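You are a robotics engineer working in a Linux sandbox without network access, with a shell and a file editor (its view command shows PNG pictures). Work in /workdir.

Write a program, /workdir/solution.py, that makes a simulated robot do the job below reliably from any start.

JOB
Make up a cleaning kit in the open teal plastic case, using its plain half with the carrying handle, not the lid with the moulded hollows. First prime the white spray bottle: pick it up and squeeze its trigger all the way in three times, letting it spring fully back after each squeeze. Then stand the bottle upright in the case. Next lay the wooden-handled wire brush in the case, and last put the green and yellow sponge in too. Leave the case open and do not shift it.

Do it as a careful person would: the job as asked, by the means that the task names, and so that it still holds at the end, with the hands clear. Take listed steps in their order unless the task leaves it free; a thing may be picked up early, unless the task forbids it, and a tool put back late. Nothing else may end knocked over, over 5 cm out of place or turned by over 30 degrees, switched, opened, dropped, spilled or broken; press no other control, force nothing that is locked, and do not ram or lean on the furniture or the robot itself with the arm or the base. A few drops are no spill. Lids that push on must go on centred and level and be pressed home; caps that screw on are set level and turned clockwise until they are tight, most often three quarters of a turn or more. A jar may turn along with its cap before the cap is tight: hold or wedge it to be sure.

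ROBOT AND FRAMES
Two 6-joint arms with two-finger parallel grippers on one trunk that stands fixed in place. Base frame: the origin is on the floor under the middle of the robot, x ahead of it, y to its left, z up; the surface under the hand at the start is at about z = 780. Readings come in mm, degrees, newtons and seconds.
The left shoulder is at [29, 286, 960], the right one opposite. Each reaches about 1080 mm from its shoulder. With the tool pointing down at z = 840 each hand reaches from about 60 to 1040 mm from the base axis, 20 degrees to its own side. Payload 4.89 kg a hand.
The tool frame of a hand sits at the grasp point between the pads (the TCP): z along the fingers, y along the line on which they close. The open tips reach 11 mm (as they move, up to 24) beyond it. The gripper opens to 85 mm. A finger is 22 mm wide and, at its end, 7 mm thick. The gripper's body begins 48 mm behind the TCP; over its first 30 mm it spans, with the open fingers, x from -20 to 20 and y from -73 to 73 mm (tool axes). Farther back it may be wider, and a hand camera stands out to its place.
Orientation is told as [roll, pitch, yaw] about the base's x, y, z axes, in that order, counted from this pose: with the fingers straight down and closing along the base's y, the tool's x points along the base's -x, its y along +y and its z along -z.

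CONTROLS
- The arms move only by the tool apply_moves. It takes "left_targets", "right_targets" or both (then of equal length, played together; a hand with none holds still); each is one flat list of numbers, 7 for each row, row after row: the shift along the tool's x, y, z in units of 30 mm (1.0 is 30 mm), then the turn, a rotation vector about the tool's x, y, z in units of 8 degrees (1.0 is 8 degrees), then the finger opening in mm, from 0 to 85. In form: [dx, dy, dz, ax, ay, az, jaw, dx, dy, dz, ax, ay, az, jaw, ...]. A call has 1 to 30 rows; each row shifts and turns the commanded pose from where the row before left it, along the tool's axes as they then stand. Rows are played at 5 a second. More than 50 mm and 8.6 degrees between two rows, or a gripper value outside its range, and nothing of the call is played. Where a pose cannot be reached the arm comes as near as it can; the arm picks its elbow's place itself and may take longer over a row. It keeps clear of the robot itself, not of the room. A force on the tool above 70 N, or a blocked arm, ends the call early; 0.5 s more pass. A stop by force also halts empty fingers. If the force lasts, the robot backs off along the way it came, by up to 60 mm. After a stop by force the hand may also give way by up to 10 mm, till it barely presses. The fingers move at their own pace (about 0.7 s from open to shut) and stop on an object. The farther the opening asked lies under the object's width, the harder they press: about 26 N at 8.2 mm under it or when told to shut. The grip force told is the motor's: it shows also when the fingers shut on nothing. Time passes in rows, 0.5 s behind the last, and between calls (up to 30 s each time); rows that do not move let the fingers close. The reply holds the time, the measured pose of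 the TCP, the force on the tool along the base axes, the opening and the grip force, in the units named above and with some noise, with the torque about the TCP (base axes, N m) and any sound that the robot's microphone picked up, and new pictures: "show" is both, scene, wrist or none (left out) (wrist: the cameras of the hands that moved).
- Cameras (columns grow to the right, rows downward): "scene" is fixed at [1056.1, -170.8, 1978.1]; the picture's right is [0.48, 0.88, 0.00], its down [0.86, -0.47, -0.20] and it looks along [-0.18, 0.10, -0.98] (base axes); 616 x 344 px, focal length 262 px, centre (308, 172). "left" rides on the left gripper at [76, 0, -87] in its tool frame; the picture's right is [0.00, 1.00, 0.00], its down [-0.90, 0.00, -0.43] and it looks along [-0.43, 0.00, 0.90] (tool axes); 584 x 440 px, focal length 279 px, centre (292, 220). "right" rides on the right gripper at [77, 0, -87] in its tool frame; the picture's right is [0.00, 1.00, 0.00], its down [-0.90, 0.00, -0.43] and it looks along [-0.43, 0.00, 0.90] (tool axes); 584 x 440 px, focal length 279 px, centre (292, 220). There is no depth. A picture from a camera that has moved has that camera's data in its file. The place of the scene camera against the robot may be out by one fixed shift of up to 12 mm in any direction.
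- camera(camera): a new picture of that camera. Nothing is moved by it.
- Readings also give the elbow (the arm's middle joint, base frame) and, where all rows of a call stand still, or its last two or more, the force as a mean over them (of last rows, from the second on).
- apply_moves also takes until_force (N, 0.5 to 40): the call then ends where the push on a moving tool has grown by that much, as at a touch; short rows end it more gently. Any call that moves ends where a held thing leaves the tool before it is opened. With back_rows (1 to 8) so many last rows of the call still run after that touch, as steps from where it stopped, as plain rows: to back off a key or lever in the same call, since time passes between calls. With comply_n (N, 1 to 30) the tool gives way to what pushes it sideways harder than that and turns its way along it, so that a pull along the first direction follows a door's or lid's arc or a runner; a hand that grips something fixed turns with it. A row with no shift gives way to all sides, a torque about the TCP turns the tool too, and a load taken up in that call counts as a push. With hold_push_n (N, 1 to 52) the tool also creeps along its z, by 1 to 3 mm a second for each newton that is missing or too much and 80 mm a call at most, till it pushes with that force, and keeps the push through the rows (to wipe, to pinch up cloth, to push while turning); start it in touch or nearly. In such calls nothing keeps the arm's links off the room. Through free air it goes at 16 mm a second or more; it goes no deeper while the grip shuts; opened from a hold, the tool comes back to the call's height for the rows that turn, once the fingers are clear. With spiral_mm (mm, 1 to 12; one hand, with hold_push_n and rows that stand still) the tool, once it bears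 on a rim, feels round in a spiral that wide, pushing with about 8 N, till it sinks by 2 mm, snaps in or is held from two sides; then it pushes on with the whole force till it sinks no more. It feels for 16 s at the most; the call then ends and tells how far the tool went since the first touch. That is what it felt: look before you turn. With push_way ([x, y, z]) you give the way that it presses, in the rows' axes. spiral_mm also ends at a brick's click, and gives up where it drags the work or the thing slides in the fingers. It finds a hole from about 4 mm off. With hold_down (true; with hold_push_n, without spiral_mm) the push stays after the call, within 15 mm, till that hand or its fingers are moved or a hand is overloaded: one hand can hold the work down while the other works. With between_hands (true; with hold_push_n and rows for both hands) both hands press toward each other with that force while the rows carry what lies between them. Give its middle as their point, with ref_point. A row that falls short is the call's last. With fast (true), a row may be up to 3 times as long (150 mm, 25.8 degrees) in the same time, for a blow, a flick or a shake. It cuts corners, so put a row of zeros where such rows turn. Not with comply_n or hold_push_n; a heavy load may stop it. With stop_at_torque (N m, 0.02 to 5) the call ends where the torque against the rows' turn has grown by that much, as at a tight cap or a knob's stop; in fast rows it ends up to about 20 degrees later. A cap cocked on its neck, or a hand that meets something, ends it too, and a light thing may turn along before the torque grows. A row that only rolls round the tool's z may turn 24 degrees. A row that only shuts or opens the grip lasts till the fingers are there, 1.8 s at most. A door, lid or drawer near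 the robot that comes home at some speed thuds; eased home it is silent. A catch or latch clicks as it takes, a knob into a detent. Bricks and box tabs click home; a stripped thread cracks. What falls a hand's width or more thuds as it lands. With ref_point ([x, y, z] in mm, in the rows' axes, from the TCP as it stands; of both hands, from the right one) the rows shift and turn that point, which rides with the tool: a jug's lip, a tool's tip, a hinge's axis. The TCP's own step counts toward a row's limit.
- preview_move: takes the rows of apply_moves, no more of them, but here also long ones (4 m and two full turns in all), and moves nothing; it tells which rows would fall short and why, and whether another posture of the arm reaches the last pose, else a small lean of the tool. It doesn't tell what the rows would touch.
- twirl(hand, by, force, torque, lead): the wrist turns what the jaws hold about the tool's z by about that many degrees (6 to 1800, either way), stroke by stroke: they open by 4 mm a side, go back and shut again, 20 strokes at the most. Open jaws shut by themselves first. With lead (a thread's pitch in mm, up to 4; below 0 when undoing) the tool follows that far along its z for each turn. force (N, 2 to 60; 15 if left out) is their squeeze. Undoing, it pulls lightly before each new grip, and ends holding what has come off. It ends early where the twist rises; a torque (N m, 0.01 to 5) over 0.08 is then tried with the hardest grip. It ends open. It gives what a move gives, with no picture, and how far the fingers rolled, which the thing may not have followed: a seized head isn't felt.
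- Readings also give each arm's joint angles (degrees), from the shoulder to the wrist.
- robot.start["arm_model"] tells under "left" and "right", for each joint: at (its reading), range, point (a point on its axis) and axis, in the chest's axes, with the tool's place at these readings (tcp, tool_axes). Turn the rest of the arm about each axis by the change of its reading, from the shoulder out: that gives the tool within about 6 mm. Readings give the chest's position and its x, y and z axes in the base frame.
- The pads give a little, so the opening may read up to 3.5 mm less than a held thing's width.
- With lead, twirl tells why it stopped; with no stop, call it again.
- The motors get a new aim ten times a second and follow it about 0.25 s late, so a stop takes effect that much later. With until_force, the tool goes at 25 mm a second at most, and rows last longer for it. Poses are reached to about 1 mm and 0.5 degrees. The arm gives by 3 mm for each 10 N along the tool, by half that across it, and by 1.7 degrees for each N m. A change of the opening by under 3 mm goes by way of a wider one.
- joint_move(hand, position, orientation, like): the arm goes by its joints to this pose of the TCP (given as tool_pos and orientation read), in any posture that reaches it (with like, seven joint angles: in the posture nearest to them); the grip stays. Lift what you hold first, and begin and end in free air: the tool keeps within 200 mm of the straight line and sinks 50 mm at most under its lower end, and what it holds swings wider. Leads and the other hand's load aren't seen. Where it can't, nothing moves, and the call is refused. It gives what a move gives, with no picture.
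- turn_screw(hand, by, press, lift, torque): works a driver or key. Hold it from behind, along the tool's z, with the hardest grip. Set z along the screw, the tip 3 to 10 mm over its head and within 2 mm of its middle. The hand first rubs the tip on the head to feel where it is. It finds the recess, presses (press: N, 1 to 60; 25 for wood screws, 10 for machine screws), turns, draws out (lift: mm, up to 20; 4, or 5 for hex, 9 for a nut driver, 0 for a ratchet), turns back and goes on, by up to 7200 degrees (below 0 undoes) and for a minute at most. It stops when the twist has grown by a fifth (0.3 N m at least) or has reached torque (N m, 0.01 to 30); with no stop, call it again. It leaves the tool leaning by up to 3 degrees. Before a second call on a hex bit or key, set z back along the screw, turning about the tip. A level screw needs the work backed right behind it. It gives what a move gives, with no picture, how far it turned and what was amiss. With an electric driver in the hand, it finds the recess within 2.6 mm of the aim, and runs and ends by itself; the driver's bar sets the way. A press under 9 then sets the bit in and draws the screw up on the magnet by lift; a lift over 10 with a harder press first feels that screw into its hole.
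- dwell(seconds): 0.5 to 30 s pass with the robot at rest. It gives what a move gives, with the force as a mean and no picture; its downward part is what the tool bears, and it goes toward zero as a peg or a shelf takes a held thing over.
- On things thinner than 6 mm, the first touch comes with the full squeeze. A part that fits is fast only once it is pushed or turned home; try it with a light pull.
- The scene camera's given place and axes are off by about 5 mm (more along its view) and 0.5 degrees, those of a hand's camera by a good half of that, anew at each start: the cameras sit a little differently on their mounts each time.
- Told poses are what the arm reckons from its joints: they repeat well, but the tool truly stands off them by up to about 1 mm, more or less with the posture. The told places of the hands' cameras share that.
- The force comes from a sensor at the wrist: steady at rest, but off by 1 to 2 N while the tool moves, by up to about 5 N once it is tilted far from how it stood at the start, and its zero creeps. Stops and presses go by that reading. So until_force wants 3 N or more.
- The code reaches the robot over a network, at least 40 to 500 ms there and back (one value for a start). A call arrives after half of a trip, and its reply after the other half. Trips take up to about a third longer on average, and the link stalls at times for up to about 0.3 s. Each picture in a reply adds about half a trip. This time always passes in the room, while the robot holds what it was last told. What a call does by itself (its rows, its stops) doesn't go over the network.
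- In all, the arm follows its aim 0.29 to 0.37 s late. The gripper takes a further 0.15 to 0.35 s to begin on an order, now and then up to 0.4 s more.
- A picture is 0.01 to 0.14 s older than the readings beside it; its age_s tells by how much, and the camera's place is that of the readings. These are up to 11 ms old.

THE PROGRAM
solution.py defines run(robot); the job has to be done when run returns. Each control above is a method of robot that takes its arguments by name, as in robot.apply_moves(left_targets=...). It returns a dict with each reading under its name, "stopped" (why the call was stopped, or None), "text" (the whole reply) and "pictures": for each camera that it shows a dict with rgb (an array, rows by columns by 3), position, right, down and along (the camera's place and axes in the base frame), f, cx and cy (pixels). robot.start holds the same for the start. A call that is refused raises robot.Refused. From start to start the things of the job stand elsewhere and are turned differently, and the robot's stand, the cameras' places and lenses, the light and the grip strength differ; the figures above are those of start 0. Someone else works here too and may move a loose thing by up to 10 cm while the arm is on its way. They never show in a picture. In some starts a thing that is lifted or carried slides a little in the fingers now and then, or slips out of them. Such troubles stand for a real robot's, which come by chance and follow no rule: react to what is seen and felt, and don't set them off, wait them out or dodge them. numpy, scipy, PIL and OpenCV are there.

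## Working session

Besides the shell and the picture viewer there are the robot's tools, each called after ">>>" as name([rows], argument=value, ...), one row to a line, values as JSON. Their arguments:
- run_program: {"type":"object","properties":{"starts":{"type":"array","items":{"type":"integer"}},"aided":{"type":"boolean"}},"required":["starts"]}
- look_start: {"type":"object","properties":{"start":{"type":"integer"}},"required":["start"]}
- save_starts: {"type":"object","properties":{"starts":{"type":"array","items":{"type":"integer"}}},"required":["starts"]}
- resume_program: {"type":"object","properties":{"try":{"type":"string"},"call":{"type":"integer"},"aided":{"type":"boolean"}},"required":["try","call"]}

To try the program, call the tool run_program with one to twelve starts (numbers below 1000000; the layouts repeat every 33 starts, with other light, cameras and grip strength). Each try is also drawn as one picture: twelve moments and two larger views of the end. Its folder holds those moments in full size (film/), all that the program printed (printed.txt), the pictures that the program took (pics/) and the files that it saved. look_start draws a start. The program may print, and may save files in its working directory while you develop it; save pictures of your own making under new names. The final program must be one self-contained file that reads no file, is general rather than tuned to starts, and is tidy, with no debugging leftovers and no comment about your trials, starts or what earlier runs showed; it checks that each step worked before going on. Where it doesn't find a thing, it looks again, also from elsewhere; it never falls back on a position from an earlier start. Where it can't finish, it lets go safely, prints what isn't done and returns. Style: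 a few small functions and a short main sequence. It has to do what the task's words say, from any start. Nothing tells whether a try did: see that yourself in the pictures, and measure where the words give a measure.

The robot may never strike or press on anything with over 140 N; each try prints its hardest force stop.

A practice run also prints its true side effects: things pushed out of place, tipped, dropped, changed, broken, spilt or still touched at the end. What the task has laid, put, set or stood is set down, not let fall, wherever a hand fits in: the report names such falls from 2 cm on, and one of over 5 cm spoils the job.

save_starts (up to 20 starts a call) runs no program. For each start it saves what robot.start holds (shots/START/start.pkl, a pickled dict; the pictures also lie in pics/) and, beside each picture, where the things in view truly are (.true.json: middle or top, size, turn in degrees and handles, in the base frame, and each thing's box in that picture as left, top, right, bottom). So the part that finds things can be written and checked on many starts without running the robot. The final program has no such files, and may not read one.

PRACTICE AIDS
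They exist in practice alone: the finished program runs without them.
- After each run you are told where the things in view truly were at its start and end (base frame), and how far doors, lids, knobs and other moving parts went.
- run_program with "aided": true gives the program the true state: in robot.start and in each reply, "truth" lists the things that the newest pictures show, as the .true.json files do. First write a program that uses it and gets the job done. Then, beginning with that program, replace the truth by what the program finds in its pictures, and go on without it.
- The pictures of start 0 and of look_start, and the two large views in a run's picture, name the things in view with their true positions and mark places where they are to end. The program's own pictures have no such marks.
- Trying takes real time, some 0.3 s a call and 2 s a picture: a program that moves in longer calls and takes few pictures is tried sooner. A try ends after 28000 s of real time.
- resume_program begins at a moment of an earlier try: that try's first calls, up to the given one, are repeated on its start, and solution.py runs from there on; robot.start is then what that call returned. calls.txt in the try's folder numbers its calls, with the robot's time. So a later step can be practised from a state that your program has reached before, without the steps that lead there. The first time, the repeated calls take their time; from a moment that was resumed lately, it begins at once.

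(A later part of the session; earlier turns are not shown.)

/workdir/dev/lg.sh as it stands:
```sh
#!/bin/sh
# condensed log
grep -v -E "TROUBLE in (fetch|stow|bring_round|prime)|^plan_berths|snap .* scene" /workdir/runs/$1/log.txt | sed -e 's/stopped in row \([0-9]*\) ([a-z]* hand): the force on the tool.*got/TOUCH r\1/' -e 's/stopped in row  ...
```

>>> run_program(starts=[152,145,130,133,138,141], aided=true)

```text
start 152: the program ran to its end; ended at 1562 s after 453 calls; force stops 0; side effects: none; picture: runs/024_start152/film.png
truly, at the start (base frame, mm): spray bottle middle [876.0, 41.0, 915.0], turned -22.0 degrees; spray bottle trigger middle [843.0, 56.0, 1005.0], turned to -0.0 degrees (shut 0.0, open 20.0); teal tool case top [962.0, -317.0, 788.0], turned -47.0 degrees; wire brush middle [683.0, 309.0, 800.0], turned -106.0 degrees; sponge middle [764.0, 99.0, 796.0]; tool case middle [938.0, -342.0, 816.0], turned -43.0 degrees; tester test key middle [884.0, 251.0, 852.0], slid to -0.0 (shut 0.0, open 2.0); steel surface plate middle [453.0, 0.0, 786.0], turned -45.0 degrees; tester run key middle [951.0, 185.0, 852.0], slid to -0.0 (shut 0.0, open 2.0)
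truly, at the end (base frame, mm): spray bottle middle [928.0, -227.0, 923.0], turned 152.0 degrees; teal tool case top [962.0, -317.0, 788.0], turned -47.0 degrees; wire brush middle [958.0, -398.0, 840.0], turned 138.0 degrees; sponge middle [779.0, 100.0, 796.0]; tool case middle [938.0, -342.0, 816.0], turned -43.0 degrees; tool case lid middle [1125.0, -147.0, 816.0], turned to 175.0 degrees (shut 0.0, open 175.0); inner tool case latch middle [1319.0, -127.0, 894.0], turned to 17.0 degrees (shut 0.0, open 100.0)
truly, parts that move: spray bottle trigger turns from 0 (shut) to 20 (open) degrees: -0 at the start, -0 to -0 on the way, -0 at the end; tester test key slides from 0 (shut) to 2 (open) mm: -0 at the start, -0 to -0 on the way, -0 at the end; tester run key slides from 0 (shut) to 2 (open) mm: -0 at the start, -0 to -0 on the way, -0 at the end; outer tool case latch turns from 0 (shut) to 100 (open) degrees: 17 at the start, 17 to 17 on the way, 17 at the end; tool case lid turns from 0 (shut) to 175 (open) degrees: 175 at the start, 175 to 175 on the way, 175 at the end; inner tool case latch turns from 0 (shut) to 100 (open) degrees: 17 at the start, 17 to 17 on the way, 17 at the end
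6: the fingers did not close properly on the brush.
7: the fingers did not close properly on the brush.
8: the fingers did not close properly on the brush.
9: the fingers did not close properly on the brush.
10: the fingers did not close properly on the brush.
11: the fingers did not close properly on the brush.
12: the fingers did not close properly on the brush.
13: the fingers did not close properly on the brush.
14: the fingers did not close properly on the brush.
15: the fingers did not close properly on the brush.
NOT FINISHED ['brush', 'sponge']

start 145: the program ran to its end; ended at 1024 s after 368 calls; force stops 0; side effects: wire brush on the floor; wire brush was dropped, not set down; wire brush was let fall 83 cm into its place; picture: runs/024_start145/film.png
truly, at the start (base frame, mm): spray bottle middle [635.0, 0.0, 915.0], turned -180.0 degrees; spray bottle trigger middle [671.0, 0.0, 1005.0], turned to -0.0 degrees (shut 0.0, open 20.0); teal tool case top [851.0, -249.0, 788.0], turned -112.0 degrees; wire brush middle [589.0, 238.0, 800.0], turned 50.0 degrees; sponge middle [728.0, 134.0, 796.0]; tool case middle [819.0, -237.0, 816.0], turned -109.0 degrees; tester test key middle [849.0, 286.0, 852.0], slid to -0.0 (shut 0.0, open 2.0); tester run key middle [916.0, 220.0, 852.0], slid to -0.0 (shut 0.0, open 2.0); steel surface plate middle [417.0, 35.0, 786.0], turned -45.0 degrees
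truly, at the end (base frame, mm): spray bottle middle [907.0, -179.0, 923.0], turned -124.0 degrees; spray bottle trigger middle [928.0, -148.0, 1013.0], turned to -0.0 degrees (shut 0.0, open 20.0); teal tool case top [851.0, -249.0, 788.0], turned -112.0 degrees; sponge middle [728.0, 134.0, 796.0]; tool case middle [819.0, -237.0, 816.0], turned -109.0 degrees
truly, parts that move: spray bottle trigger turns from 0 (shut) to 20 (open) degrees: -0 at the start, -0 to -0 on the way, -0 at the end; tester test key slides from 0 (shut) to 2 (open) mm: -0 at the start, -0 to -0 on the way, -0 at the end; tester run key slides from 0 (shut) to 2 (open) mm: -0 at the start, -0 to -0 on the way, -0 at the end; tool case lid turns from 0 (shut) to 175 (open) degrees: 175 at the start, 175 to 175 on the way, 175 at the end; outer tool case latch turns from 0 (shut) to 100 (open) degrees: 17 at the start, 17 to 17 on the way, 17 at the end; inner tool case latch turns from 0 (shut) to 100 (open) degrees: 17 at the start, 17 to 17 on the way, 17 at the end
1: the fingers met something on the way down to the brush.
2: the fingers met something on the way down to the brush.
3: the brush is not where it was expected.
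4: the fingers met something on the way down to the brush.
5: the fingers met something on the way down to the brush.
6: the fingers met something on the way down to the brush.
7: the fingers met something on the way down to the brush.
8: the fingers met something on the way down to the brush.
9: the brush is not where it was expected.
11: cannot see the brush.
12: cannot see the brush.
13: cannot see the brush.
14: cannot see the brush.
15: cannot see the brush.
NOT FINISHED ['brush', 'sponge']

start 130: the program ran to its end; ended at 504 s after 180 calls; force stops 0; side effects: none; picture: runs/024_start130/film.png
truly, at the start (base frame, mm): spray bottle middle [831.0, 26.0, 915.0], turned -138.0 degrees; spray bottle trigger middle [858.0, 51.0, 1005.0], turned to -0.0 degrees (shut 0.0, open 20.0); teal tool case top [921.0, -365.0, 788.0], turned -103.0 degrees; wire brush middle [703.0, 302.0, 800.0], turned -134.0 degrees; sponge middle [728.0, 135.0, 796.0]; tool case middle [887.0, -359.0, 816.0], turned -100.0 degrees; steel surface plate middle [417.0, 36.0, 786.0], turned -45.0 degrees
truly, at the end (base frame, mm): spray bottle middle [933.0, -448.0, 923.0], turned -175.0 degrees; spray bottle trigger middle [970.0, -445.0, 1013.0], turned to -0.0 degrees (shut 0.0, open 20.0); teal tool case top [921.0, -365.0, 788.0], turned -103.0 degrees; wire brush middle [869.0, -371.0, 802.0], turned 73.0 degrees; sponge middle [965.0, -342.0, 804.0]; tool case middle [887.0, -359.0, 816.0], turned -100.0 degrees
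truly, parts that move: spray bottle trigger turns from 0 (shut) to 20 (open) degrees: -0 at the start, -0 to -0 on the way, -0 at the end; tester run key slides from 0 (shut) to 2 (open) mm: -0 at the start, -0 to -0 on the way, -0 at the end; tester test key slides from 0 (shut) to 2 (open) mm: -0 at the start, -0 to -0 on the way, -0 at the end; tool case lid turns from 0 (shut) to 175 (open) degrees: 175 at the start, 175 to 175 on the way, 175 at the end; inner tool case latch turns from 0 (shut) to 100 (open) degrees: 17 at the start, 17 to 17 on the way, 17 at the end; outer tool case latch turns from 0 (shut) to 100 (open) degrees: 17 at the start, 17 to 17 on the way, 17 at the end; grinder switch slides from 0 (shut) to 12 (open) mm: 0 at the start, 0 to 0 on the way, 0 at the end
1: the fingers did not close properly on the brush.
packed.

start 133: the program ran to its end; ended at 335 s after 112 calls; force stops 0; side effects: none; picture: runs/024_start133/film.png
truly, at the start (base frame, mm): spray bottle middle [567.0, -15.0, 915.0], turned 175.0 degrees; spray bottle trigger middle [604.0, -18.0, 1005.0], turned to -0.0 degrees (shut 0.0, open 20.0); teal tool case top [896.0, -333.0, 788.0], turned -36.0 degrees; wire brush middle [643.0, 400.0, 800.0], turned -131.0 degrees; sponge middle [693.0, 170.0, 796.0]; tool case middle [877.0, -362.0, 816.0], turned -33.0 degrees; steel surface plate middle [382.0, 71.0, 786.0], turned -45.0 degrees; tester test key middle [814.0, 322.0, 852.0], slid to -0.0 (shut 0.0, open 2.0)
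truly, at the end (base frame, mm): spray bottle middle [848.0, -253.0, 923.0], turned 148.0 degrees; spray bottle trigger middle [878.0, -272.0, 1013.0], turned to -0.0 degrees (shut 0.0, open 20.0); teal tool case top [896.0, -333.0, 788.0], turned -36.0 degrees; wire brush middle [875.0, -358.0, 808.0], turned -40.0 degrees; sponge middle [963.0, -335.0, 804.0]; tool case middle [877.0, -362.0, 816.0], turned -33.0 degrees
truly, parts that move: spray bottle trigger turns from 0 (shut) to 20 (open) degrees: -0 at the start, -0 to -0 on the way, -0 at the end; tester test key slides from 0 (shut) to 2 (open) mm: -0 at the start, -0 to -0 on the way, -0 at the end; tool case lid turns from 0 (shut) to 175 (open) degrees: 175 at the start, 175 to 175 on the way, 175 at the end; outer tool case latch turns from 0 (shut) to 100 (open) degrees: 17 at the start, 17 to 17 on the way, 17 at the end; inner tool case latch turns from 0 (shut) to 100 (open) degrees: 17 at the start, 17 to 17 on the way, 17 at the end; tester run key slides from 0 (shut) to 2 (open) mm: -0 at the start, -0 to -0 on the way, -0 at the end; grinder switch slides from 0 (shut) to 12 (open) mm: 0 at the start, 0 to 0 on the way, 0 at the end
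packed.

start 138: the program ran to its end; ended at 375 s after 143 calls; force stops 0; side effects: none; picture: runs/024_start138/film.png
truly, at the start (base frame, mm): spray bottle middle [694.0, -105.0, 915.0], turned 52.0 degrees; spray bottle trigger middle [671.0, -134.0, 1005.0], turned to -0.0 degrees (shut 0.0, open 20.0); teal tool case top [892.0, -324.0, 788.0], turned -68.0 degrees; wire brush middle [788.0, 394.0, 801.0], turned -146.0 degrees; sponge middle [764.0, 99.0, 796.0]; tool case middle [861.0, -339.0, 816.0], turned -64.0 degrees; steel surface plate middle [453.0, 0.0, 786.0], turned -45.0 degrees; tester test key middle [885.0, 251.0, 852.0], slid to -0.0 (shut 0.0, open 2.0)
truly, at the end (base frame, mm): spray bottle middle [896.0, -241.0, 923.0], turned 131.0 degrees; spray bottle trigger middle [920.0, -269.0, 1013.0], turned to -0.0 degrees (shut 0.0, open 20.0); teal tool case top [892.0, -324.0, 788.0], turned -68.0 degrees; wire brush middle [857.0, -328.0, 802.0], turned -64.0 degrees; sponge middle [959.0, -358.0, 804.0]; tool case middle [861.0, -339.0, 816.0], turned -64.0 degrees
truly, parts that move: spray bottle trigger turns from 0 (shut) to 20 (open) degrees: -0 at the start, -0 to -0 on the way, -0 at the end; tester test key slides from 0 (shut) to 2 (open) mm: -0 at the start, -0 to -0 on the way, -0 at the end; tester run key slides from 0 (shut) to 2 (open) mm: -0 at the start, -0 to -0 on the way, -0 at the end; tool case lid turns from 0 (shut) to 175 (open) degrees: 175 at the start, 175 to 175 on the way, 175 at the end; outer tool case latch turns from 0 (shut) to 100 (open) degrees: 17 at the start, 17 to 17.1 on the way, 17.1 at the end; inner tool case latch turns from 0 (shut) to 100 (open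) degrees: 17 at the start, 17 to 17.1 on the way, 17.1 at the end; grinder switch slides from 0 (shut) to 12 (open) mm: 0 at the start, 0 to 0 on the way, 0 at the end
packed.

start 141: the program ran to its end; ended at 824 s after 286 calls; force stops 0; side effects: sponge was dropped, not set down; sponge was let fall 5 cm into its place; picture: runs/024_start141/film.png
truly, at the start (base frame, mm): spray bottle middle [1039.0, 175.0, 915.0], turned 107.0 degrees; teal tool case top [920.0, -367.0, 788.0], turned 146.0 degrees; wire brush middle [607.0, 354.0, 800.0], turned -128.0 degrees; sponge middle [764.0, 170.0, 796.0]; tool case middle [938.0, -337.0, 816.0], turned 149.0 degrees; steel surface plate middle [453.0, 71.0, 786.0], turned -45.0 degrees
truly, at the end (base frame, mm): spray bottle middle [974.0, -446.0, 923.0], turned 134.0 degrees; teal tool case top [920.0, -367.0, 788.0], turned 146.0 degrees; wire brush middle [944.0, -343.0, 806.0], turned 148.0 degrees; sponge middle [859.0, -372.0, 804.0]; tool case middle [938.0, -337.0, 816.0], turned 149.0 degrees; inner tool case latch middle [613.0, -629.0, 894.0], turned to 17.1 degrees (shut 0.0, open 100.0)
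truly, parts that move: spray bottle trigger turns from 0 (shut) to 20 (open) degrees: -0 at the start, -0 to -0 on the way, -0 at the end; tool case lid turns from 0 (shut) to 175 (open) degrees: 175 at the start, 175 to 175 on the way, 175 at the end; inner tool case latch turns from 0 (shut) to 100 (open) degrees: 17 at the start, 17 to 17.1 on the way, 17.1 at the end; tester run key slides from 0 (shut) to 2 (open) mm: -0 at the start, -0 to -0 on the way, -0 at the end; tester test key slides from 0 (shut) to 2 (open) mm: -0 at the start, -0 to -0 on the way, -0 at the end; grinder collet turns from 0 (shut) to 360 (open) degrees: 0 at the start, 0 to 0 on the way, 0 at the end; grinder switch slides from 0 (shut) to 12 (open) mm: 0 at the start, 0 to 0 on the way, 0 at the end; outer tool case latch turns from 0 (shut) to 100 (open) degrees: 17 at the start, 17 to 17.1 on the way, 17.1 at the end
packed.
```

```bash
cd /workdir; cat > dev/fl.sh <<'E'
#!/bin/sh
# falls and grasps only
/workdir/dev/lg.sh $1 | awk '/^take_hold/{t=1} /^set_down/{t=1} /^(let_go|survey|stow|fetch)/{t=0} /DROP|FALLEN|LEFT|^take_hold|^set_down|TROUBLE in (take_hold|set_down|survey)|^stand_up|^put_aside/{print;next} t&&/fit| n[0-9]*g |n1 /{print}' | sed -e 's/ t[0-9.]* / /' -e 's/TROUBLE in [a-z_]* /!! /' -e 's/ERR.*//' -e 's/F\[[^]]*\] //' | sed -n '/DROP\|LEFT/,$p'
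E
chmod +x dev/fl.sh; dev/fl.sh 024_start152 | head -75; echo; dev/fl.sh 024_start145 | head -40
```

```text
 #29 r n30 [691,-93,1108,20,-20] w85.1/9.5 g0.1 LEFT r17
 FALLEN bottle~0 q0.71 a55835 at [681 -69 914.] yaw -177 p-0 | true [679.0,-69.0,915.0] yaw 2.0 tilt 0 z [780.0,1050.0]
take_hold right bottle 0
 fit bottle q0.84 a5512 at [682 -69 780.] -178 moved [1 1 0.] -1.3 
 #50 r n14g [686,-69,1035,2,-20] w85.1/70.4 g0.0 
 #51 r n1 [686,-69,1035,2,-20] w85.1/23.9 g23.0 
set_down right
 #56 r n16g [922,-221,1053,152,-20] w85.1/23.9 g23.0 TOUCH r13
 #57 r n5g [922,-221,1053,152,-20] w85.1/23.9 g22.6 TOUCH r3
 #58 r n1 [922,-222,1053,152,-20] w85.1/59.6 g0.1 
 fit bottle q0.72 a5458 at [ 924 -224 788.] -28 moved [-1 -1 0.] -0.0 
take_hold left brush 0
 #63 r n1 [430,-480,1200,0,0] w85.1/85.1 g0.1 
 fit brush q0.96 a11422 at [685 312 780.] -106 moved [-3 0 0.] 0.9 
 #67 l n14g [680,295,813,-106,20] w54.4/85.1 g0.1 
 #68 l n1 [680,295,813,-106,20] w29.5/85.1 g23.0 
set_down left
 #72 l n11g [671,184,818,-120,21] w29.5/85.1 g22.4 TOUCH r9
 #73 l n1 [671,184,818,-120,20] w44.5/85.1 g0.0 
 fit brush q0.97 a11456 at [680 199 780.] -120 moved [1 1 0.] 0.0 
take_hold right brush 0
 #77 l n1 [430,480,1201,0,0] w85.1/85.1 g0.0 
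 fit brush q0.86 a12257 at [679 198 780.] -120 moved [ 1 -1 0.] -0.0 
 #81 r n14g [668,181,813,-120,0] w85.1/54.4 g0.0 
 #82 r n1 [668,181,813,-120,0] w85.1/29.5 g22.7 
DROP brush roll -24 at [706 141 841.]
 FALLEN brush~0 q0.87 a12001 at [682 161 800.] yaw -94 p-0 | true [681.0,156.0,800.0] yaw -94.0 tilt 0 z [780.0,820.0]
take_hold right brush 0
 fit brush q0.98 a12338 at [682 159 780.] -94 moved [-0 0 0.] 0.4 
 #110 r n14g [681,139,813,-94,0] w85.1/54.4 g0.1 
 #111 r n1 [681,139,813,-94,0] w85.1/29.5 g23.0 
 FALLEN brush~2 q0.61 a11298 at [688 169 794.] yaw -93 p-0 | true [688.0,165.0,794.0] yaw -93.0 tilt 83 z [777.0,812.0]
take_hold right brush 0
 fit brush~1 q0.79 a10668 at [687 165 780.] -93 moved [ 2 -1 0.] 0.4 
 #133 r n14g [686,146,813,87,0] w85.1/54.4 g0.1 
 #134 r n1 [686,146,813,87,0] w85.1/37.3 g23.3 
DROP brush roll -2 at [755 -93 872.]
 FALLEN brush~3 q0.55 a14510 at [812 -89 798.] yaw -122 p-0 | true [810.0,-91.0,798.0] yaw -122.0 tilt 178 z [775.0,821.0]
take_hold right brush 0
 fit brush~2 q0.80 a11183 at [809 -93 780.] -122 moved [ 3 -0.9 0 ] 0.4 
 #162 r n14g [798,-110,809,-121,0] w85.1/54.4 g0.0 
 #163 r n1 [798,-110,809,-122,0] w85.1/30.1 g22.9 
 #165 r n20 [783,-227,906,-121,0] w85.1/2.3 g0.1 LEFT r11
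 FALLEN brush~3 q0.68 a14792 at [ 799 -144 798.] yaw -126 p-0 | true [799.0,-145.0,798.0] yaw -126.0 tilt 178 z [775.0,821.0]
take_hold right brush 0
 fit brush~2 q0.82 a9121 at [ 799 -144 780.] -126 moved [1 0 0.] 0.4 
 #188 r n14g [830,-101,808,-126,-10] w85.1/54.0 g0.0 
 #189 r n1 [830,-101,808,-126,-10] w85.1/20.9 g23.0 
 #194 r n26 [975,-380,910,133,-10] w85.1/3.6 g0.0 LEFT r26
 FALLEN brush~3 q0.36 a15217 at [ 955 -396 850.] yaw 134 p22 | true [958.0,-398.0,840.0] yaw 136.0 tilt 163 z [781.0,899.0]
 FALLEN brush~3 q0.35 a19808 at [ 952 -393 847.] yaw 134 p21 | true [958.0,-398.0,840.0] yaw 136.0 tilt 163 z [781.0,899.0]
take_hold right brush 0
 fit brush~2 q0.75 a8046 at [ 961 -400 833.] 135 moved [-5 -0.9 0 ] 0.9 
 #221 r n14g [989,-429,879,135,-31] w85.1/54.0 g0.1 
 #222 r n1 [989,-429,879,135,-31] w85.1/4.0 g0.1 
!! the fingers did not close properly on the brush
 FALLEN brush~3 q0.36 a15160 at [ 954 -398 852.] yaw 134 p22 | true [958.0,-398.0,840.0] yaw 136.0 tilt 163 z [781.0,899.0]
 FALLEN brush~3 q0.38 a19063 at [ 951 -398 848.] yaw 136 p20 | true [958.0,-398.0,840.0] yaw 136.0 tilt 163 z [781.0,899.0]
take_hold right brush 0
 fit brush~2 q0.65 a8188 at [ 961 -401 832.] 135 moved [-4.8 -4.9 0 ] -1.7 
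 #248 r n14g [990,-430,877,135,-30] w85.1/54.0 g0.0 
 #249 r n1 [990,-430,877,135,-30] w85.1/2.9 g0.1 
!! the fingers did not close properly on the brush
 FALLEN brush~3 q0.34 a16615 at [ 953 -396 853.] yaw 134 p23 | true [958.0,-398.0,840.0] yaw 136.0 tilt 163 z [781.0,899.0]
 FALLEN brush~3 q0.34 a19837 at [ 952 -394 851.] yaw 133 p23 | true [958.0,-398.0,840.0] yaw 136.0 tilt 163 z [781.0,899.0]
take_hold right brush 0
 fit brush~2 q0.71 a8068 at [ 961 -400 837.] 135 moved [-2.8 -3.3 0 ] 1.3 
 #274 r n15g [988,-428,883,135,-33] w85.1/54.4 g0.2 
 #275 r n1 [988,-428,883,135,-33] w85.1/2.9 g0.1 
!! the fingers did not close properly on the brush
 FALLEN brush~3 q0.40 a15375 at [ 957 -398 845.] yaw 135 p18 | true [958.0,-398.0,840.0] yaw 136.0 tilt 163 z [781.0,899.0]
take_hold right brush 0
 fit brush~2 q0.81 a8209 at [ 963 -402 829.] 135 moved [-3 -1 0.] 0.4 
 #297 r n14g [992,-432,873,135,-29] w85.1/54.4 g0.1 
 #298 r n1 [992,-432,878,135,-29] w85.1/8.8 g11.7 

DROP brush roll -33 at [580 244 834.]
 FALLEN brush~1 q0.64 a8683 at [521 298 794.] yaw 58 p-0 | true [533.0,284.0,798.0] yaw 56.0 tilt 178 z [775.0,821.0]
take_hold right brush 0
 fit brush~0 q0.66 a8350 at [516 293 780.] 60 moved [-8.1 0.6 0 ] 1.3 
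 #54 r n14g [526,308,840,59,20] w85.2/54.0 g0.1 TOUCH r11
 #55 r n5g [526,308,840,59,20] w85.2/54.0 g0.8 TOUCH r3
!! the fingers met something on the way down to the brush
 FALLEN brush~1 q0.57 a10472 at [516 294 794.] yaw 60 p-0 | true [532.0,284.0,798.0] yaw 56.0 tilt 178 z [775.0,821.0]
take_hold right brush 0
 fit brush~0 q0.63 a8119 at [515 292 780.] 59 moved [-4 -0 0.] -0.4 
 #76 r n14g [524,307,840,59,20] w85.2/54.0 g0.2 TOUCH r11
 #77 r n5g [524,307,840,59,20] w85.2/54.5 g0.2 TOUCH r3
!! the fingers met something on the way down to the brush
 FALLEN brush~3 q0.56 a10633 at [533 284 798.] yaw 56 p-0 | true [531.0,285.0,798.0] yaw 56.0 tilt 178 z [775.0,821.0]
take_hold right brush 0
 fit brush~2 q0.70 a12919 at [538 321 780.] 66 moved [31.8 17.2 0 ] 9.9 
!! the brush is not where it was expected
 FALLEN brush~1 q0.53 a7697 at [518 298 794.] yaw 59 p-0 | true [531.0,285.0,798.0] yaw 56.0 tilt 178 z [775.0,821.0]
take_hold right brush 0
 fit brush~0 q0.63 a8404 at [512 289 780.] 59 moved [-13 0 0.] -0.0 
 #118 r n14g [521,305,840,59,20] w85.2/54.5 g0.4 TOUCH r11
 #119 r n5g [521,305,840,59,20] w85.2/54.5 g0.8 TOUCH r3
!! the fingers met something on the way down to the brush
 FALLEN brush~1 q0.59 a10530 at [514 293 794.] yaw 59 p-0 | true [531.0,285.0,798.0] yaw 56.0 tilt 178 z [775.0,821.0]
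take_hold right brush 0
 fit brush~0 q0.67 a8198 at [511 289 780.] 59 moved [-7 -0 0.] -0.4 
 #140 r n14g [521,304,840,59,20] w85.2/54.5 g0.1 TOUCH r11
 #141 r n5g [521,304,840,59,20] w85.2/54.5 g0.0 TOUCH r3
!! the fingers met something on the way down to the brush
 FALLEN brush~1 q0.60 a9582 at [517 299 794.] yaw 60 p-0 | true [530.0,286.0,798.0] yaw 56.0 tilt 178 z [775.0,821.0]
take_hold right brush 0
 fit brush~0 q0.69 a8488 at [509 287 780.] 60 moved [-11 -0 0.] 0.4 
 #162 r n14g [519,303,840,60,20] w85.2/54.5 g0.7 TOUCH r11
 #163 r n5g [520,303,839,60,20] w85.2/54.5 g0.6 TOUCH r3
!! the fingers met something on the way down to the brush
 FALLEN brush~1 q0.61 a7416 at [514 297 794.] yaw 60 p-0 | true [529.0,286.0,798.0] yaw 56.0 tilt 178 z [775.0,821.0]
take_hold right brush 0
 fit brush~0 q0.68 a8482 at [504 282 780.] 59 moved [-19 0 0.] -1.3 
 #184 r n14g [514,297,838,59,20] w85.2/54.5 g0.5 TOUCH r11
 #185 r n5g [513,298,838,59,20] w85.2/54.5 g1.5 TOUCH r3
```

```bash
cd /workdir; dev/lg.sh 024_start152 | sed -n '/#111 /,/#118 /p' | cut -c1-150; for s in 130 133 138 141; do echo == $s; dev/fl.sh 024_start$s | grep -E "DROP|FALLEN|LEFT|!!|^take_hold| n1 .* g[12][0-9]|^set_down" | cut -c1-150; done; dev/fl.sh 024_start145 | tail -14 | cut -c1-150
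```

```text
 #111 t349.4 r n1 [681,139,813,-94,0] F[0.0,0.0,0.5] w85.1/29.5 g23.0 
 #112 t351.1 r n4 [681,139,864,-94,0] F[0.4,0.3,-0.9] w85.1/20.9 g1.0 
 #113 dwell w85.1/2.0 
let_go
 #114 t354.4 r n1 [681,139,863,-94,0] F[0.2,0.2,-0.4] w85.1/22.0 g0.0 
 #115 t356.8 r n8 [680,138,953,-94,0] F[0.5,0.1,-0.3] w85.1/22.0 g0.0 
survey
 #116 t362.6 r n24 [622,-260,1301,5,12] F[1.0,-0.4,-1.3] w85.1/22.0 g0.0 
 #117 t364.6 r n1 [622,-259,1301,5,12] F[0.3,-0.3,-1.3] w85.1/85.1 g0.0 
 #118 t368.0 l n12 [560,220,1299,-5,11] F[0.7,1.0,-1.1] w85.1/85.1 g0.1 
== 130
DROP sponge roll 37 at [758 53 846.]
 FALLEN sponge~0 q0.93 a11776 at [760 55 796.] yaw -162 p0 | true [758.0,57.0,796.0] yaw None tilt None z None
take_hold right sponge 0
DROP sponge roll 38 at [769 27 839.]
 FALLEN sponge~0 q0.93 a11854 at [774 32 796.] yaw -167 p0 | true [772.0,34.0,796.0] yaw None tilt None z None
take_hold right sponge 0
set_down right
== 133
DROP brush roll 2 at [639 365 830.]
 FALLEN brush~0 q0.95 a8966 at [630 356 800.] yaw -128 p-0 | true [630.0,353.0,800.0] yaw -129.0 tilt 0 z [780.0,820.0]
take_hold right brush 0
 #55 r n1 [618,339,814,52,10] w85.1/29.4 g26.5 
set_down right
take_hold right sponge 0
DROP sponge roll -8 at [ 874 -378 878.]
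 FALLEN sponge~0 q0.74 a12485 at [ 870 -373 839.] yaw -134 p14 | true [872.0,-375.0,839.0] yaw None tilt None z None
take_hold right sponge 0
set_down right
== 138
DROP brush roll 38 at [735 345 836.]
 FALLEN brush~1 q0.67 a9318 at [754 362 794.] yaw -160 p0 | true [752.0,362.0,794.0] yaw -160.0 tilt 83 z [777.0,812.0]
take_hold right brush 0
set_down right
take_hold right sponge 0
DROP sponge roll 26 at [ 809 -340 882.]
 FALLEN sponge~0 q0.64 a11474 at [ 816 -329 848.] yaw -149 p-28 | true [816.0,-331.0,849.0] yaw None tilt None z None
take_hold right sponge 0
DROP sponge roll 4 at [ 810 -341 887.]
 FALLEN sponge~0 q0.64 a12783 at [ 820 -335 847.] yaw 30 p28 | true [819.0,-337.0,849.0] yaw None tilt None z None
take_hold right sponge 0
set_down right
== 141
DROP brush roll 17 at [625 323 834.]
 FALLEN brush~1 q0.51 a9709 at [606 327 794.] yaw -135 p-0 | true [601.0,328.0,794.0] yaw -135.0 tilt 83 z [777.0,812.0]
take_hold right brush 0
DROP brush roll -36 at [ 808 -111 884.]
 FALLEN brush~3 q0.56 a16577 at [819 -81 798.] yaw -176 p-0 | true [817.0,-80.0,798.0] yaw -177.0 tilt 178 z [775.0,821.0]
take_hold right brush 0
DROP brush roll -17 at [ 901 -253 879.]
 #149 r n1 [886,-238,910,158,0] w85.1/2.0 g0.0 LEFT r1
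 FALLEN brush~3 q0.44 a15969 at [ 904 -257 858.] yaw 153 p-1 | true [902.0,-254.0,864.0] yaw 152.0 tilt 176 z [837.0,891.0]
take_hold right brush 0
 FALLEN brush~3 q0.42 a16473 at [ 907 -260 859.] yaw 153 p-1 | true [905.0,-256.0,864.0] yaw 152.0 tilt 176 z [837.0,891.0]
take_hold right brush 0
set_down right
take_hold right sponge 0
DROP sponge roll 13 at [ 847 -226 879.]
 FALLEN sponge~0 q0.70 a12635 at [ 867 -341 826.] yaw -119 p33 | true [867.0,-339.0,827.0] yaw None tilt None z None
take_hold right sponge 0
DROP sponge roll -29 at [ 867 -362 878.]
 FALLEN sponge~0 q0.88 a10696 at [ 862 -368 804.] yaw 51 p-0 | true [861.0,-364.0,809.0] yaw None tilt None z None
take_hold right sponge 0
set_down right
 FALLEN brush~3 q0.12 a14077 at [330 -0 833.] yaw -158 p-13 | true [245.0,364.0,14.0] yaw -132.0 tilt 83 z [-3.0,32.0]
!! cannot see the brush
 FALLEN brush~3 q0.13 a13878 at [328 4 847.] yaw -154 p-21 | true [245.0,364.0,14.0] yaw -132.0 tilt 83 z [-3.0,32.0]
 FALLEN brush~3 q0.12 a13289 at [328 3 829.] yaw -159 p-10 | true [245.0,364.0,14.0] yaw -132.0 tilt 83 z [-3.0,32.0]
 FALLEN brush~3 q0.11 a14322 at [328 1 839.] yaw -157 p-14 | true [245.0,364.0,14.0] yaw -132.0 tilt 83 z [-3.0,32.0]
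!! cannot see the brush
 FALLEN brush~3 q0.14 a12695 at [333 -7 834.] yaw -153 p-15 | true [245.0,364.0,14.0] yaw -132.0 tilt 83 z [-3.0,32.0]
 FALLEN brush~3 q0.13 a13295 at [332 -5 833.] yaw -155 p-14 | true [245.0,364.0,14.0] yaw -132.0 tilt 83 z [-3.0,32.0]
 FALLEN brush~3 q0.11 a14445 at [328 0 842.] yaw -158 p-17 | true [245.0,364.0,14.0] yaw -132.0 tilt 83 z [-3.0,32.0]
!! cannot see the brush
 FALLEN brush~3 q0.13 a13513 at [326 -2 841.] yaw -154 p-19 | true [245.0,364.0,14.0] yaw -132.0 tilt 83 z [-3.0,32.0]
 FALLEN brush~3 q0.12 a13202 at [332 -2 829.] yaw -156 p-11 | true [245.0,364.0,14.0] yaw -132.0 tilt 83 z [-3.0,32.0]
 FALLEN brush~3 q0.11 a14867 at [328 2 843.] yaw -161 p-18 | true [245.0,364.0,14.0] yaw -132.0 tilt 83 z [-3.0,32.0]
!! cannot see the brush
```

```bash
cd /workdir; dev/lg.sh 024_start141 | tail -42 | grep -v "fit \(case\|bottle\|tester\)\|snap" | cut -c1-140; echo; dev/lg.sh 024_start130 | grep -n -B14 -A3 "TROUBLE in take" | cut -c1-140; dev/lg.sh 024_start130 | grep -c DROP; dev/lg.sh 024_start141 | grep -A7 "take_hold right brush" | grep -E "fit|n[0-9]*g|n1 .*g[0-9][0-9]"| cut -c1-140
```

```text
 fit brush~2 q0.51 a2737 at [ 940 -345 788.] 150 moved [2 3.9 0 ] 1.3 
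 #265 t773.8 l n7 [430,480,1200,0,0] F[0.2,-1.3,0.5] w85.1/85.1 g0.1 
 #266 t776.1 r n7 [786,-494,1110,5,8] F[0.3,-0.1,0.4] w85.1/85.1 g0.2 
 #268 t779.6 r n11 [766,-235,1109,5,8] F[0.2,-0.8,0.5] w85.1/85.1 g0.1 
 FALLEN sponge~0 q0.88 a10696 at [ 862 -368 804.] yaw 51 p-0 | true [861.0,-364.0,809.0] yaw None tilt None z None
 fit sponge q0.88 a10696 at [ 862 -368 788.] 51 moved [0 0 0.] 0.0 ERR [-2.6 -2.5 -5 ] yaw -4.4 pitch -0.0 tt None
fetch sponge
 margin 8.9 cpu 0.4
bring_round sponge
take_hold right sponge 0
 #270 t787.8 l n2 [430,480,1200,0,0] F[0.2,-0.8,0.3] w85.1/85.1 g0.1 
 #271 t791.5 r n14 [864,-364,903,51,-20] F[-0.5,-0.5,1.1] w85.1/85.1 g0.0 
 fit sponge q1.00 a11582 at [ 861 -367 788.] 56 moved [-0.1 1 0 ] 5.1 ERR [-2.6 -1.5 -5 ] yaw 0.7 pitch -0.0 tt None
 #273 t793.4 r n3 [862,-364,904,56,-20] F[0.2,-0.7,0.3] w85.1/85.1 g0.1 
 #274 t798.4 r n14g [864,-364,813,56,-20] F[-0.4,-0.6,1.1] w85.1/85.1 g0.0 
 #275 t800.0 r n1 [864,-364,814,57,-20] F[-0.3,-0.2,1.8] w85.1/51.9 g5.9 
 #276 t801.6 r n4 [864,-364,863,57,-20] F[-0.2,-0.1,-0.2] w85.1/51.9 g5.4 
stow sponge
 margin 8.7 cpu 0.1
 #277 t803.4 r n4 [859,-371,903,59,-20] F[-0.1,-0.4,-0.3] w85.1/51.9 g5.8 
set_down right
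 #278 t804.6 r n2 [859,-372,903,59,-20] F[-0.3,-0.4,0.6] w85.1/51.9 g5.5 
 #279 t810.0 r n17g [860,-372,811,60,-20] F[-0.1,-0.1,2.4] w85.1/51.9 g6.2 TOUCH r16
 #280 t811.4 r n1 [859,-372,811,60,-20] F[-0.1,-0.1,0.7] w85.1/73.9 g0.2 
 #281 t813.4 r n6 [859,-372,903,59,-20] F[-0.1,-0.6,0.0] w85.1/73.9 g0.0 
 fit sponge q1.00 a11550 at [ 858 -373 788.] 61 moved [2 0 0.] 1.3 ERR [-1.3 0.2 -0 ] yaw 0.6 pitch -0.0 tt None
 #283 t818.0 r n16 [839,-374,1170,4,8] F[0.2,-0.6,0.0] w85.1/73.9 g0.1 
 #284 t819.4 r n1 [839,-374,1170,4,8] F[0.1,-0.6,-0.3] w85.1/84.7 g0.0 
 fit brush~2 q0.62 a2739 at [ 942 -347 788.] 150 moved [-0.4 5 0 ] 2.1 
 fit sponge q0.93 a2840 at [ 856 -374 788.] 59 moved [-2 1 0.] -1.3 ERR [-3.3 1.2 -0 ] yaw -0.7 pitch -0.0 tt None
 #286 t824.3 r n17 [430,-479,1198,0,0] F[0.2,-0.3,0.2] w85.1/84.7 g0.1 

72- fit bottle q0.91 a10892 at [ 931 -448 788.] 4 moved [0 0 0.] -0.9 ERR [ 1.6 -0.2 -0 ] yaw -0.6 pitch -0.0 tt 0
73-fetch brush
74- margin 8.2 cpu 2.2
75-bring_round brush
76-take_hold left brush 0
77- #46 t159.6 r n19 [430,-480,1197,0,0] F[-0.3,0.1,-0.1] w85.1/60.8 g0.0 
78- #47 t161.0 r n1 [430,-480,1197,0,0] F[0.6,0.6,-0.2] w85.1/85.1 g0.1 
79- #48 t168.3 l n30 [683,294,910,-133,-10] F[-0.4,-0.5,0.6] w54.4/85.1 g0.1 
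80- #49 t169.7 l n3 [691,288,903,-136,-10] F[-0.9,-0.3,0.8] w54.4/85.1 g0.2 
81- #50 snap 14 left
82- fit brush q0.91 a13104 at [705 301 780.] -134 moved [2 1.1 0 ] 1.7 ERR [-0.7 1.8 0 ] yaw -0.4 pitch -0.0 tt 0
83- #51 t171.1 l n2 [690,286,902,-135,-10] F[-0.5,-0.6,0.6] w54.4/85.1 g0.1 
84- #52 t176.0 l n14g [690,287,813,-134,-10] F[-0.8,-0.7,1.2] w54.4/85.1 g0.0 
85- #53 t177.8 l n1 [690,287,813,-134,-10] F[-0.8,-0.9,1.2] w4.0/85.1 g0.1 
86:TROUBLE in take_hold the fingers did not close properly on the brush
87-let_go
88- #54 t179.1 l n1 [690,287,813,-134,-10] F[-1.0,-0.8,1.1] w23.9/85.1 g0.0 
89- #55 t181.5 l n8 [689,287,903,-134,-10] F[-1.0,-0.7,0.3] w23.9/85.1 g0.0 
2
 fit brush q0.99 a14567 at [610 355 780.] -128 moved [-4 -1 0.] 0.0 ERR [-2.6 1.2 -0 ] yaw 0.1 pitch -0.0 tt 0
 #84 t285.6 r n14g [597,339,813,52,10] F[-0.1,-0.1,0.1] w85.1/53.7 g0.2 
 fit brush~0 q0.84 a12394 at [603 325 780.] -135 moved [ 2 -1.1 0 ] -0.4 
 #113 t365.9 r n14g [588,310,813,45,10] F[0.1,-0.1,0.2] w85.1/54.3 g0.0 
 fit brush~2 q0.85 a11460 at [818 -81 780.] -176 moved [-1 0 0.] 0.0 
 #142 t452.3 r n14g [798,-83,808,184,0] F[-0.2,-0.1,0.6] w85.1/53.9 g0.1 
 fit brush~2 q0.87 a11600 at [ 898 -253 840.] 153 moved [ 6 -1 -0.] -0.4 
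 #173 t541.4 r n14g [881,-244,872,153,1] F[-0.6,-0.8,1.5] w85.1/54.3 g0.1 TOUCH r14
 fit brush~2 q0.86 a11606 at [ 901 -255 841.] 152 moved [ 6 -1 0.] -0.4 
 #198 t610.3 r n14g [884,-246,872,152,1] F[0.2,-0.6,1.2] w85.1/53.9 g0.2 TOUCH r14
```

```bash
cd /workdir; dev/lg.sh 024_start141 | sed -n '/#173 /,/#178 /p;/#198 /,/#208 /p' | cut -c1-140; ls runs/024_start141/ | grep snap | tail -32 | tr '\n' ' '; dev/lg.sh 024_start141 | grep -B3 -A1 "#173 \|#198 " | grep snap; dev/lg.sh 024_start152 | grep -B3 -A1 "#221 " | grep snap
```

```text
 #173 t541.4 r n14g [881,-244,872,153,1] F[-0.6,-0.8,1.5] w85.1/54.3 g0.1 TOUCH r14
 #174 t543.4 r n1 [881,-244,872,153,1] F[-0.3,0.1,0.8] w85.1/29.9 g35.1 
 #175 t545.1 r n4 [881,-244,922,153,1] F[-0.3,-0.5,0.3] w85.1/30.4 g0.1 
 #176 dwell w85.1/3.5 
let_go
 #177 t548.2 r n1 [881,-244,922,153,1] F[-0.2,-0.5,-0.1] w85.1/23.5 g0.0 
 #178 t550.6 r n8 [881,-244,1012,153,1] F[0.0,-0.4,0.2] w85.1/23.5 g0.0 
 #198 t610.3 r n14g [884,-246,872,152,1] F[0.2,-0.6,1.2] w85.1/53.9 g0.2 TOUCH r14
 #199 t611.9 r n1 [884,-246,872,152,1] F[-0.2,-0.1,0.6] w85.1/29.9 g34.6 
 #200 t613.6 r n4 [884,-246,922,152,1] F[0.2,-0.7,-1.2] w85.1/29.9 g34.7 
stow brush
 margin 8.5 cpu 3.9
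 #201 t619.5 r n6 [926,-331,906,149,0] F[0.2,-0.1,-1.2] w85.1/29.9 g34.5 
set_down right
 #202 t620.8 r n2 [926,-330,906,149,0] F[-0.1,0.2,-1.0] w85.1/29.9 g34.9 
 #203 t626.0 r n16g [926,-330,813,148,0] F[-0.1,0.1,-0.5] w85.1/29.9 g35.1 TOUCH r15
 #204 t627.5 r n1 [926,-330,814,148,1] F[0.0,-0.5,0.7] w85.1/44.4 g0.2 
 #205 t629.5 r n6 [926,-330,906,149,0] F[-0.2,-0.4,-0.4] w85.1/44.4 g0.1 
 TRUTH wire brush [ 905 -256 864.] -> [ 945 -342 806.] yaw 148.0 tilt 178
 #206 snap 57 right
 fit brush~2 q0.85 a11546 at [ 944 -343 788.] 148 moved [-2 1 0.] -0.4 
fetch sponge
 margin 9.0 cpu 0.5
take_hold right sponge 0
 #207 t631.8 l n2 [430,480,1200,0,0] F[-0.1,-0.5,0.5] w85.1/44.4 g0.1 
 #208 t638.2 r n28 [762,164,892,34,10] F[-0.2,-0.8,-0.3] w85.1/44.4 g0.0 
snap_043_left.pkl snap_044_right.pkl snap_045_scene.pkl snap_046_right.pkl snap_047_right.pkl snap_048_right.pkl snap_049_right.pkl snap_050_left.pkl snap_051_right.pkl snap_052_scene.pkl snap_053_right.pkl snap_054_right.pkl snap_055_right.pkl snap_056_right.pkl snap_057_right.pkl snap_058_right.pkl snap_059_left.pkl snap_060_right.pkl snap_061_scene.pkl snap_062_right.pkl snap_063_right.pkl snap_064_right.pkl snap_065_right.pkl snap_066_left.pkl snap_067_right.pkl snap_068_scene.pkl snap_069_right.pkl snap_070_right.pkl snap_071_right.pkl snap_072_right.pkl snap_073_right.pkl snap_074_right.pkl  #171 snap 49 right
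 #196 snap 56 right
 #219 snap 56 right
```

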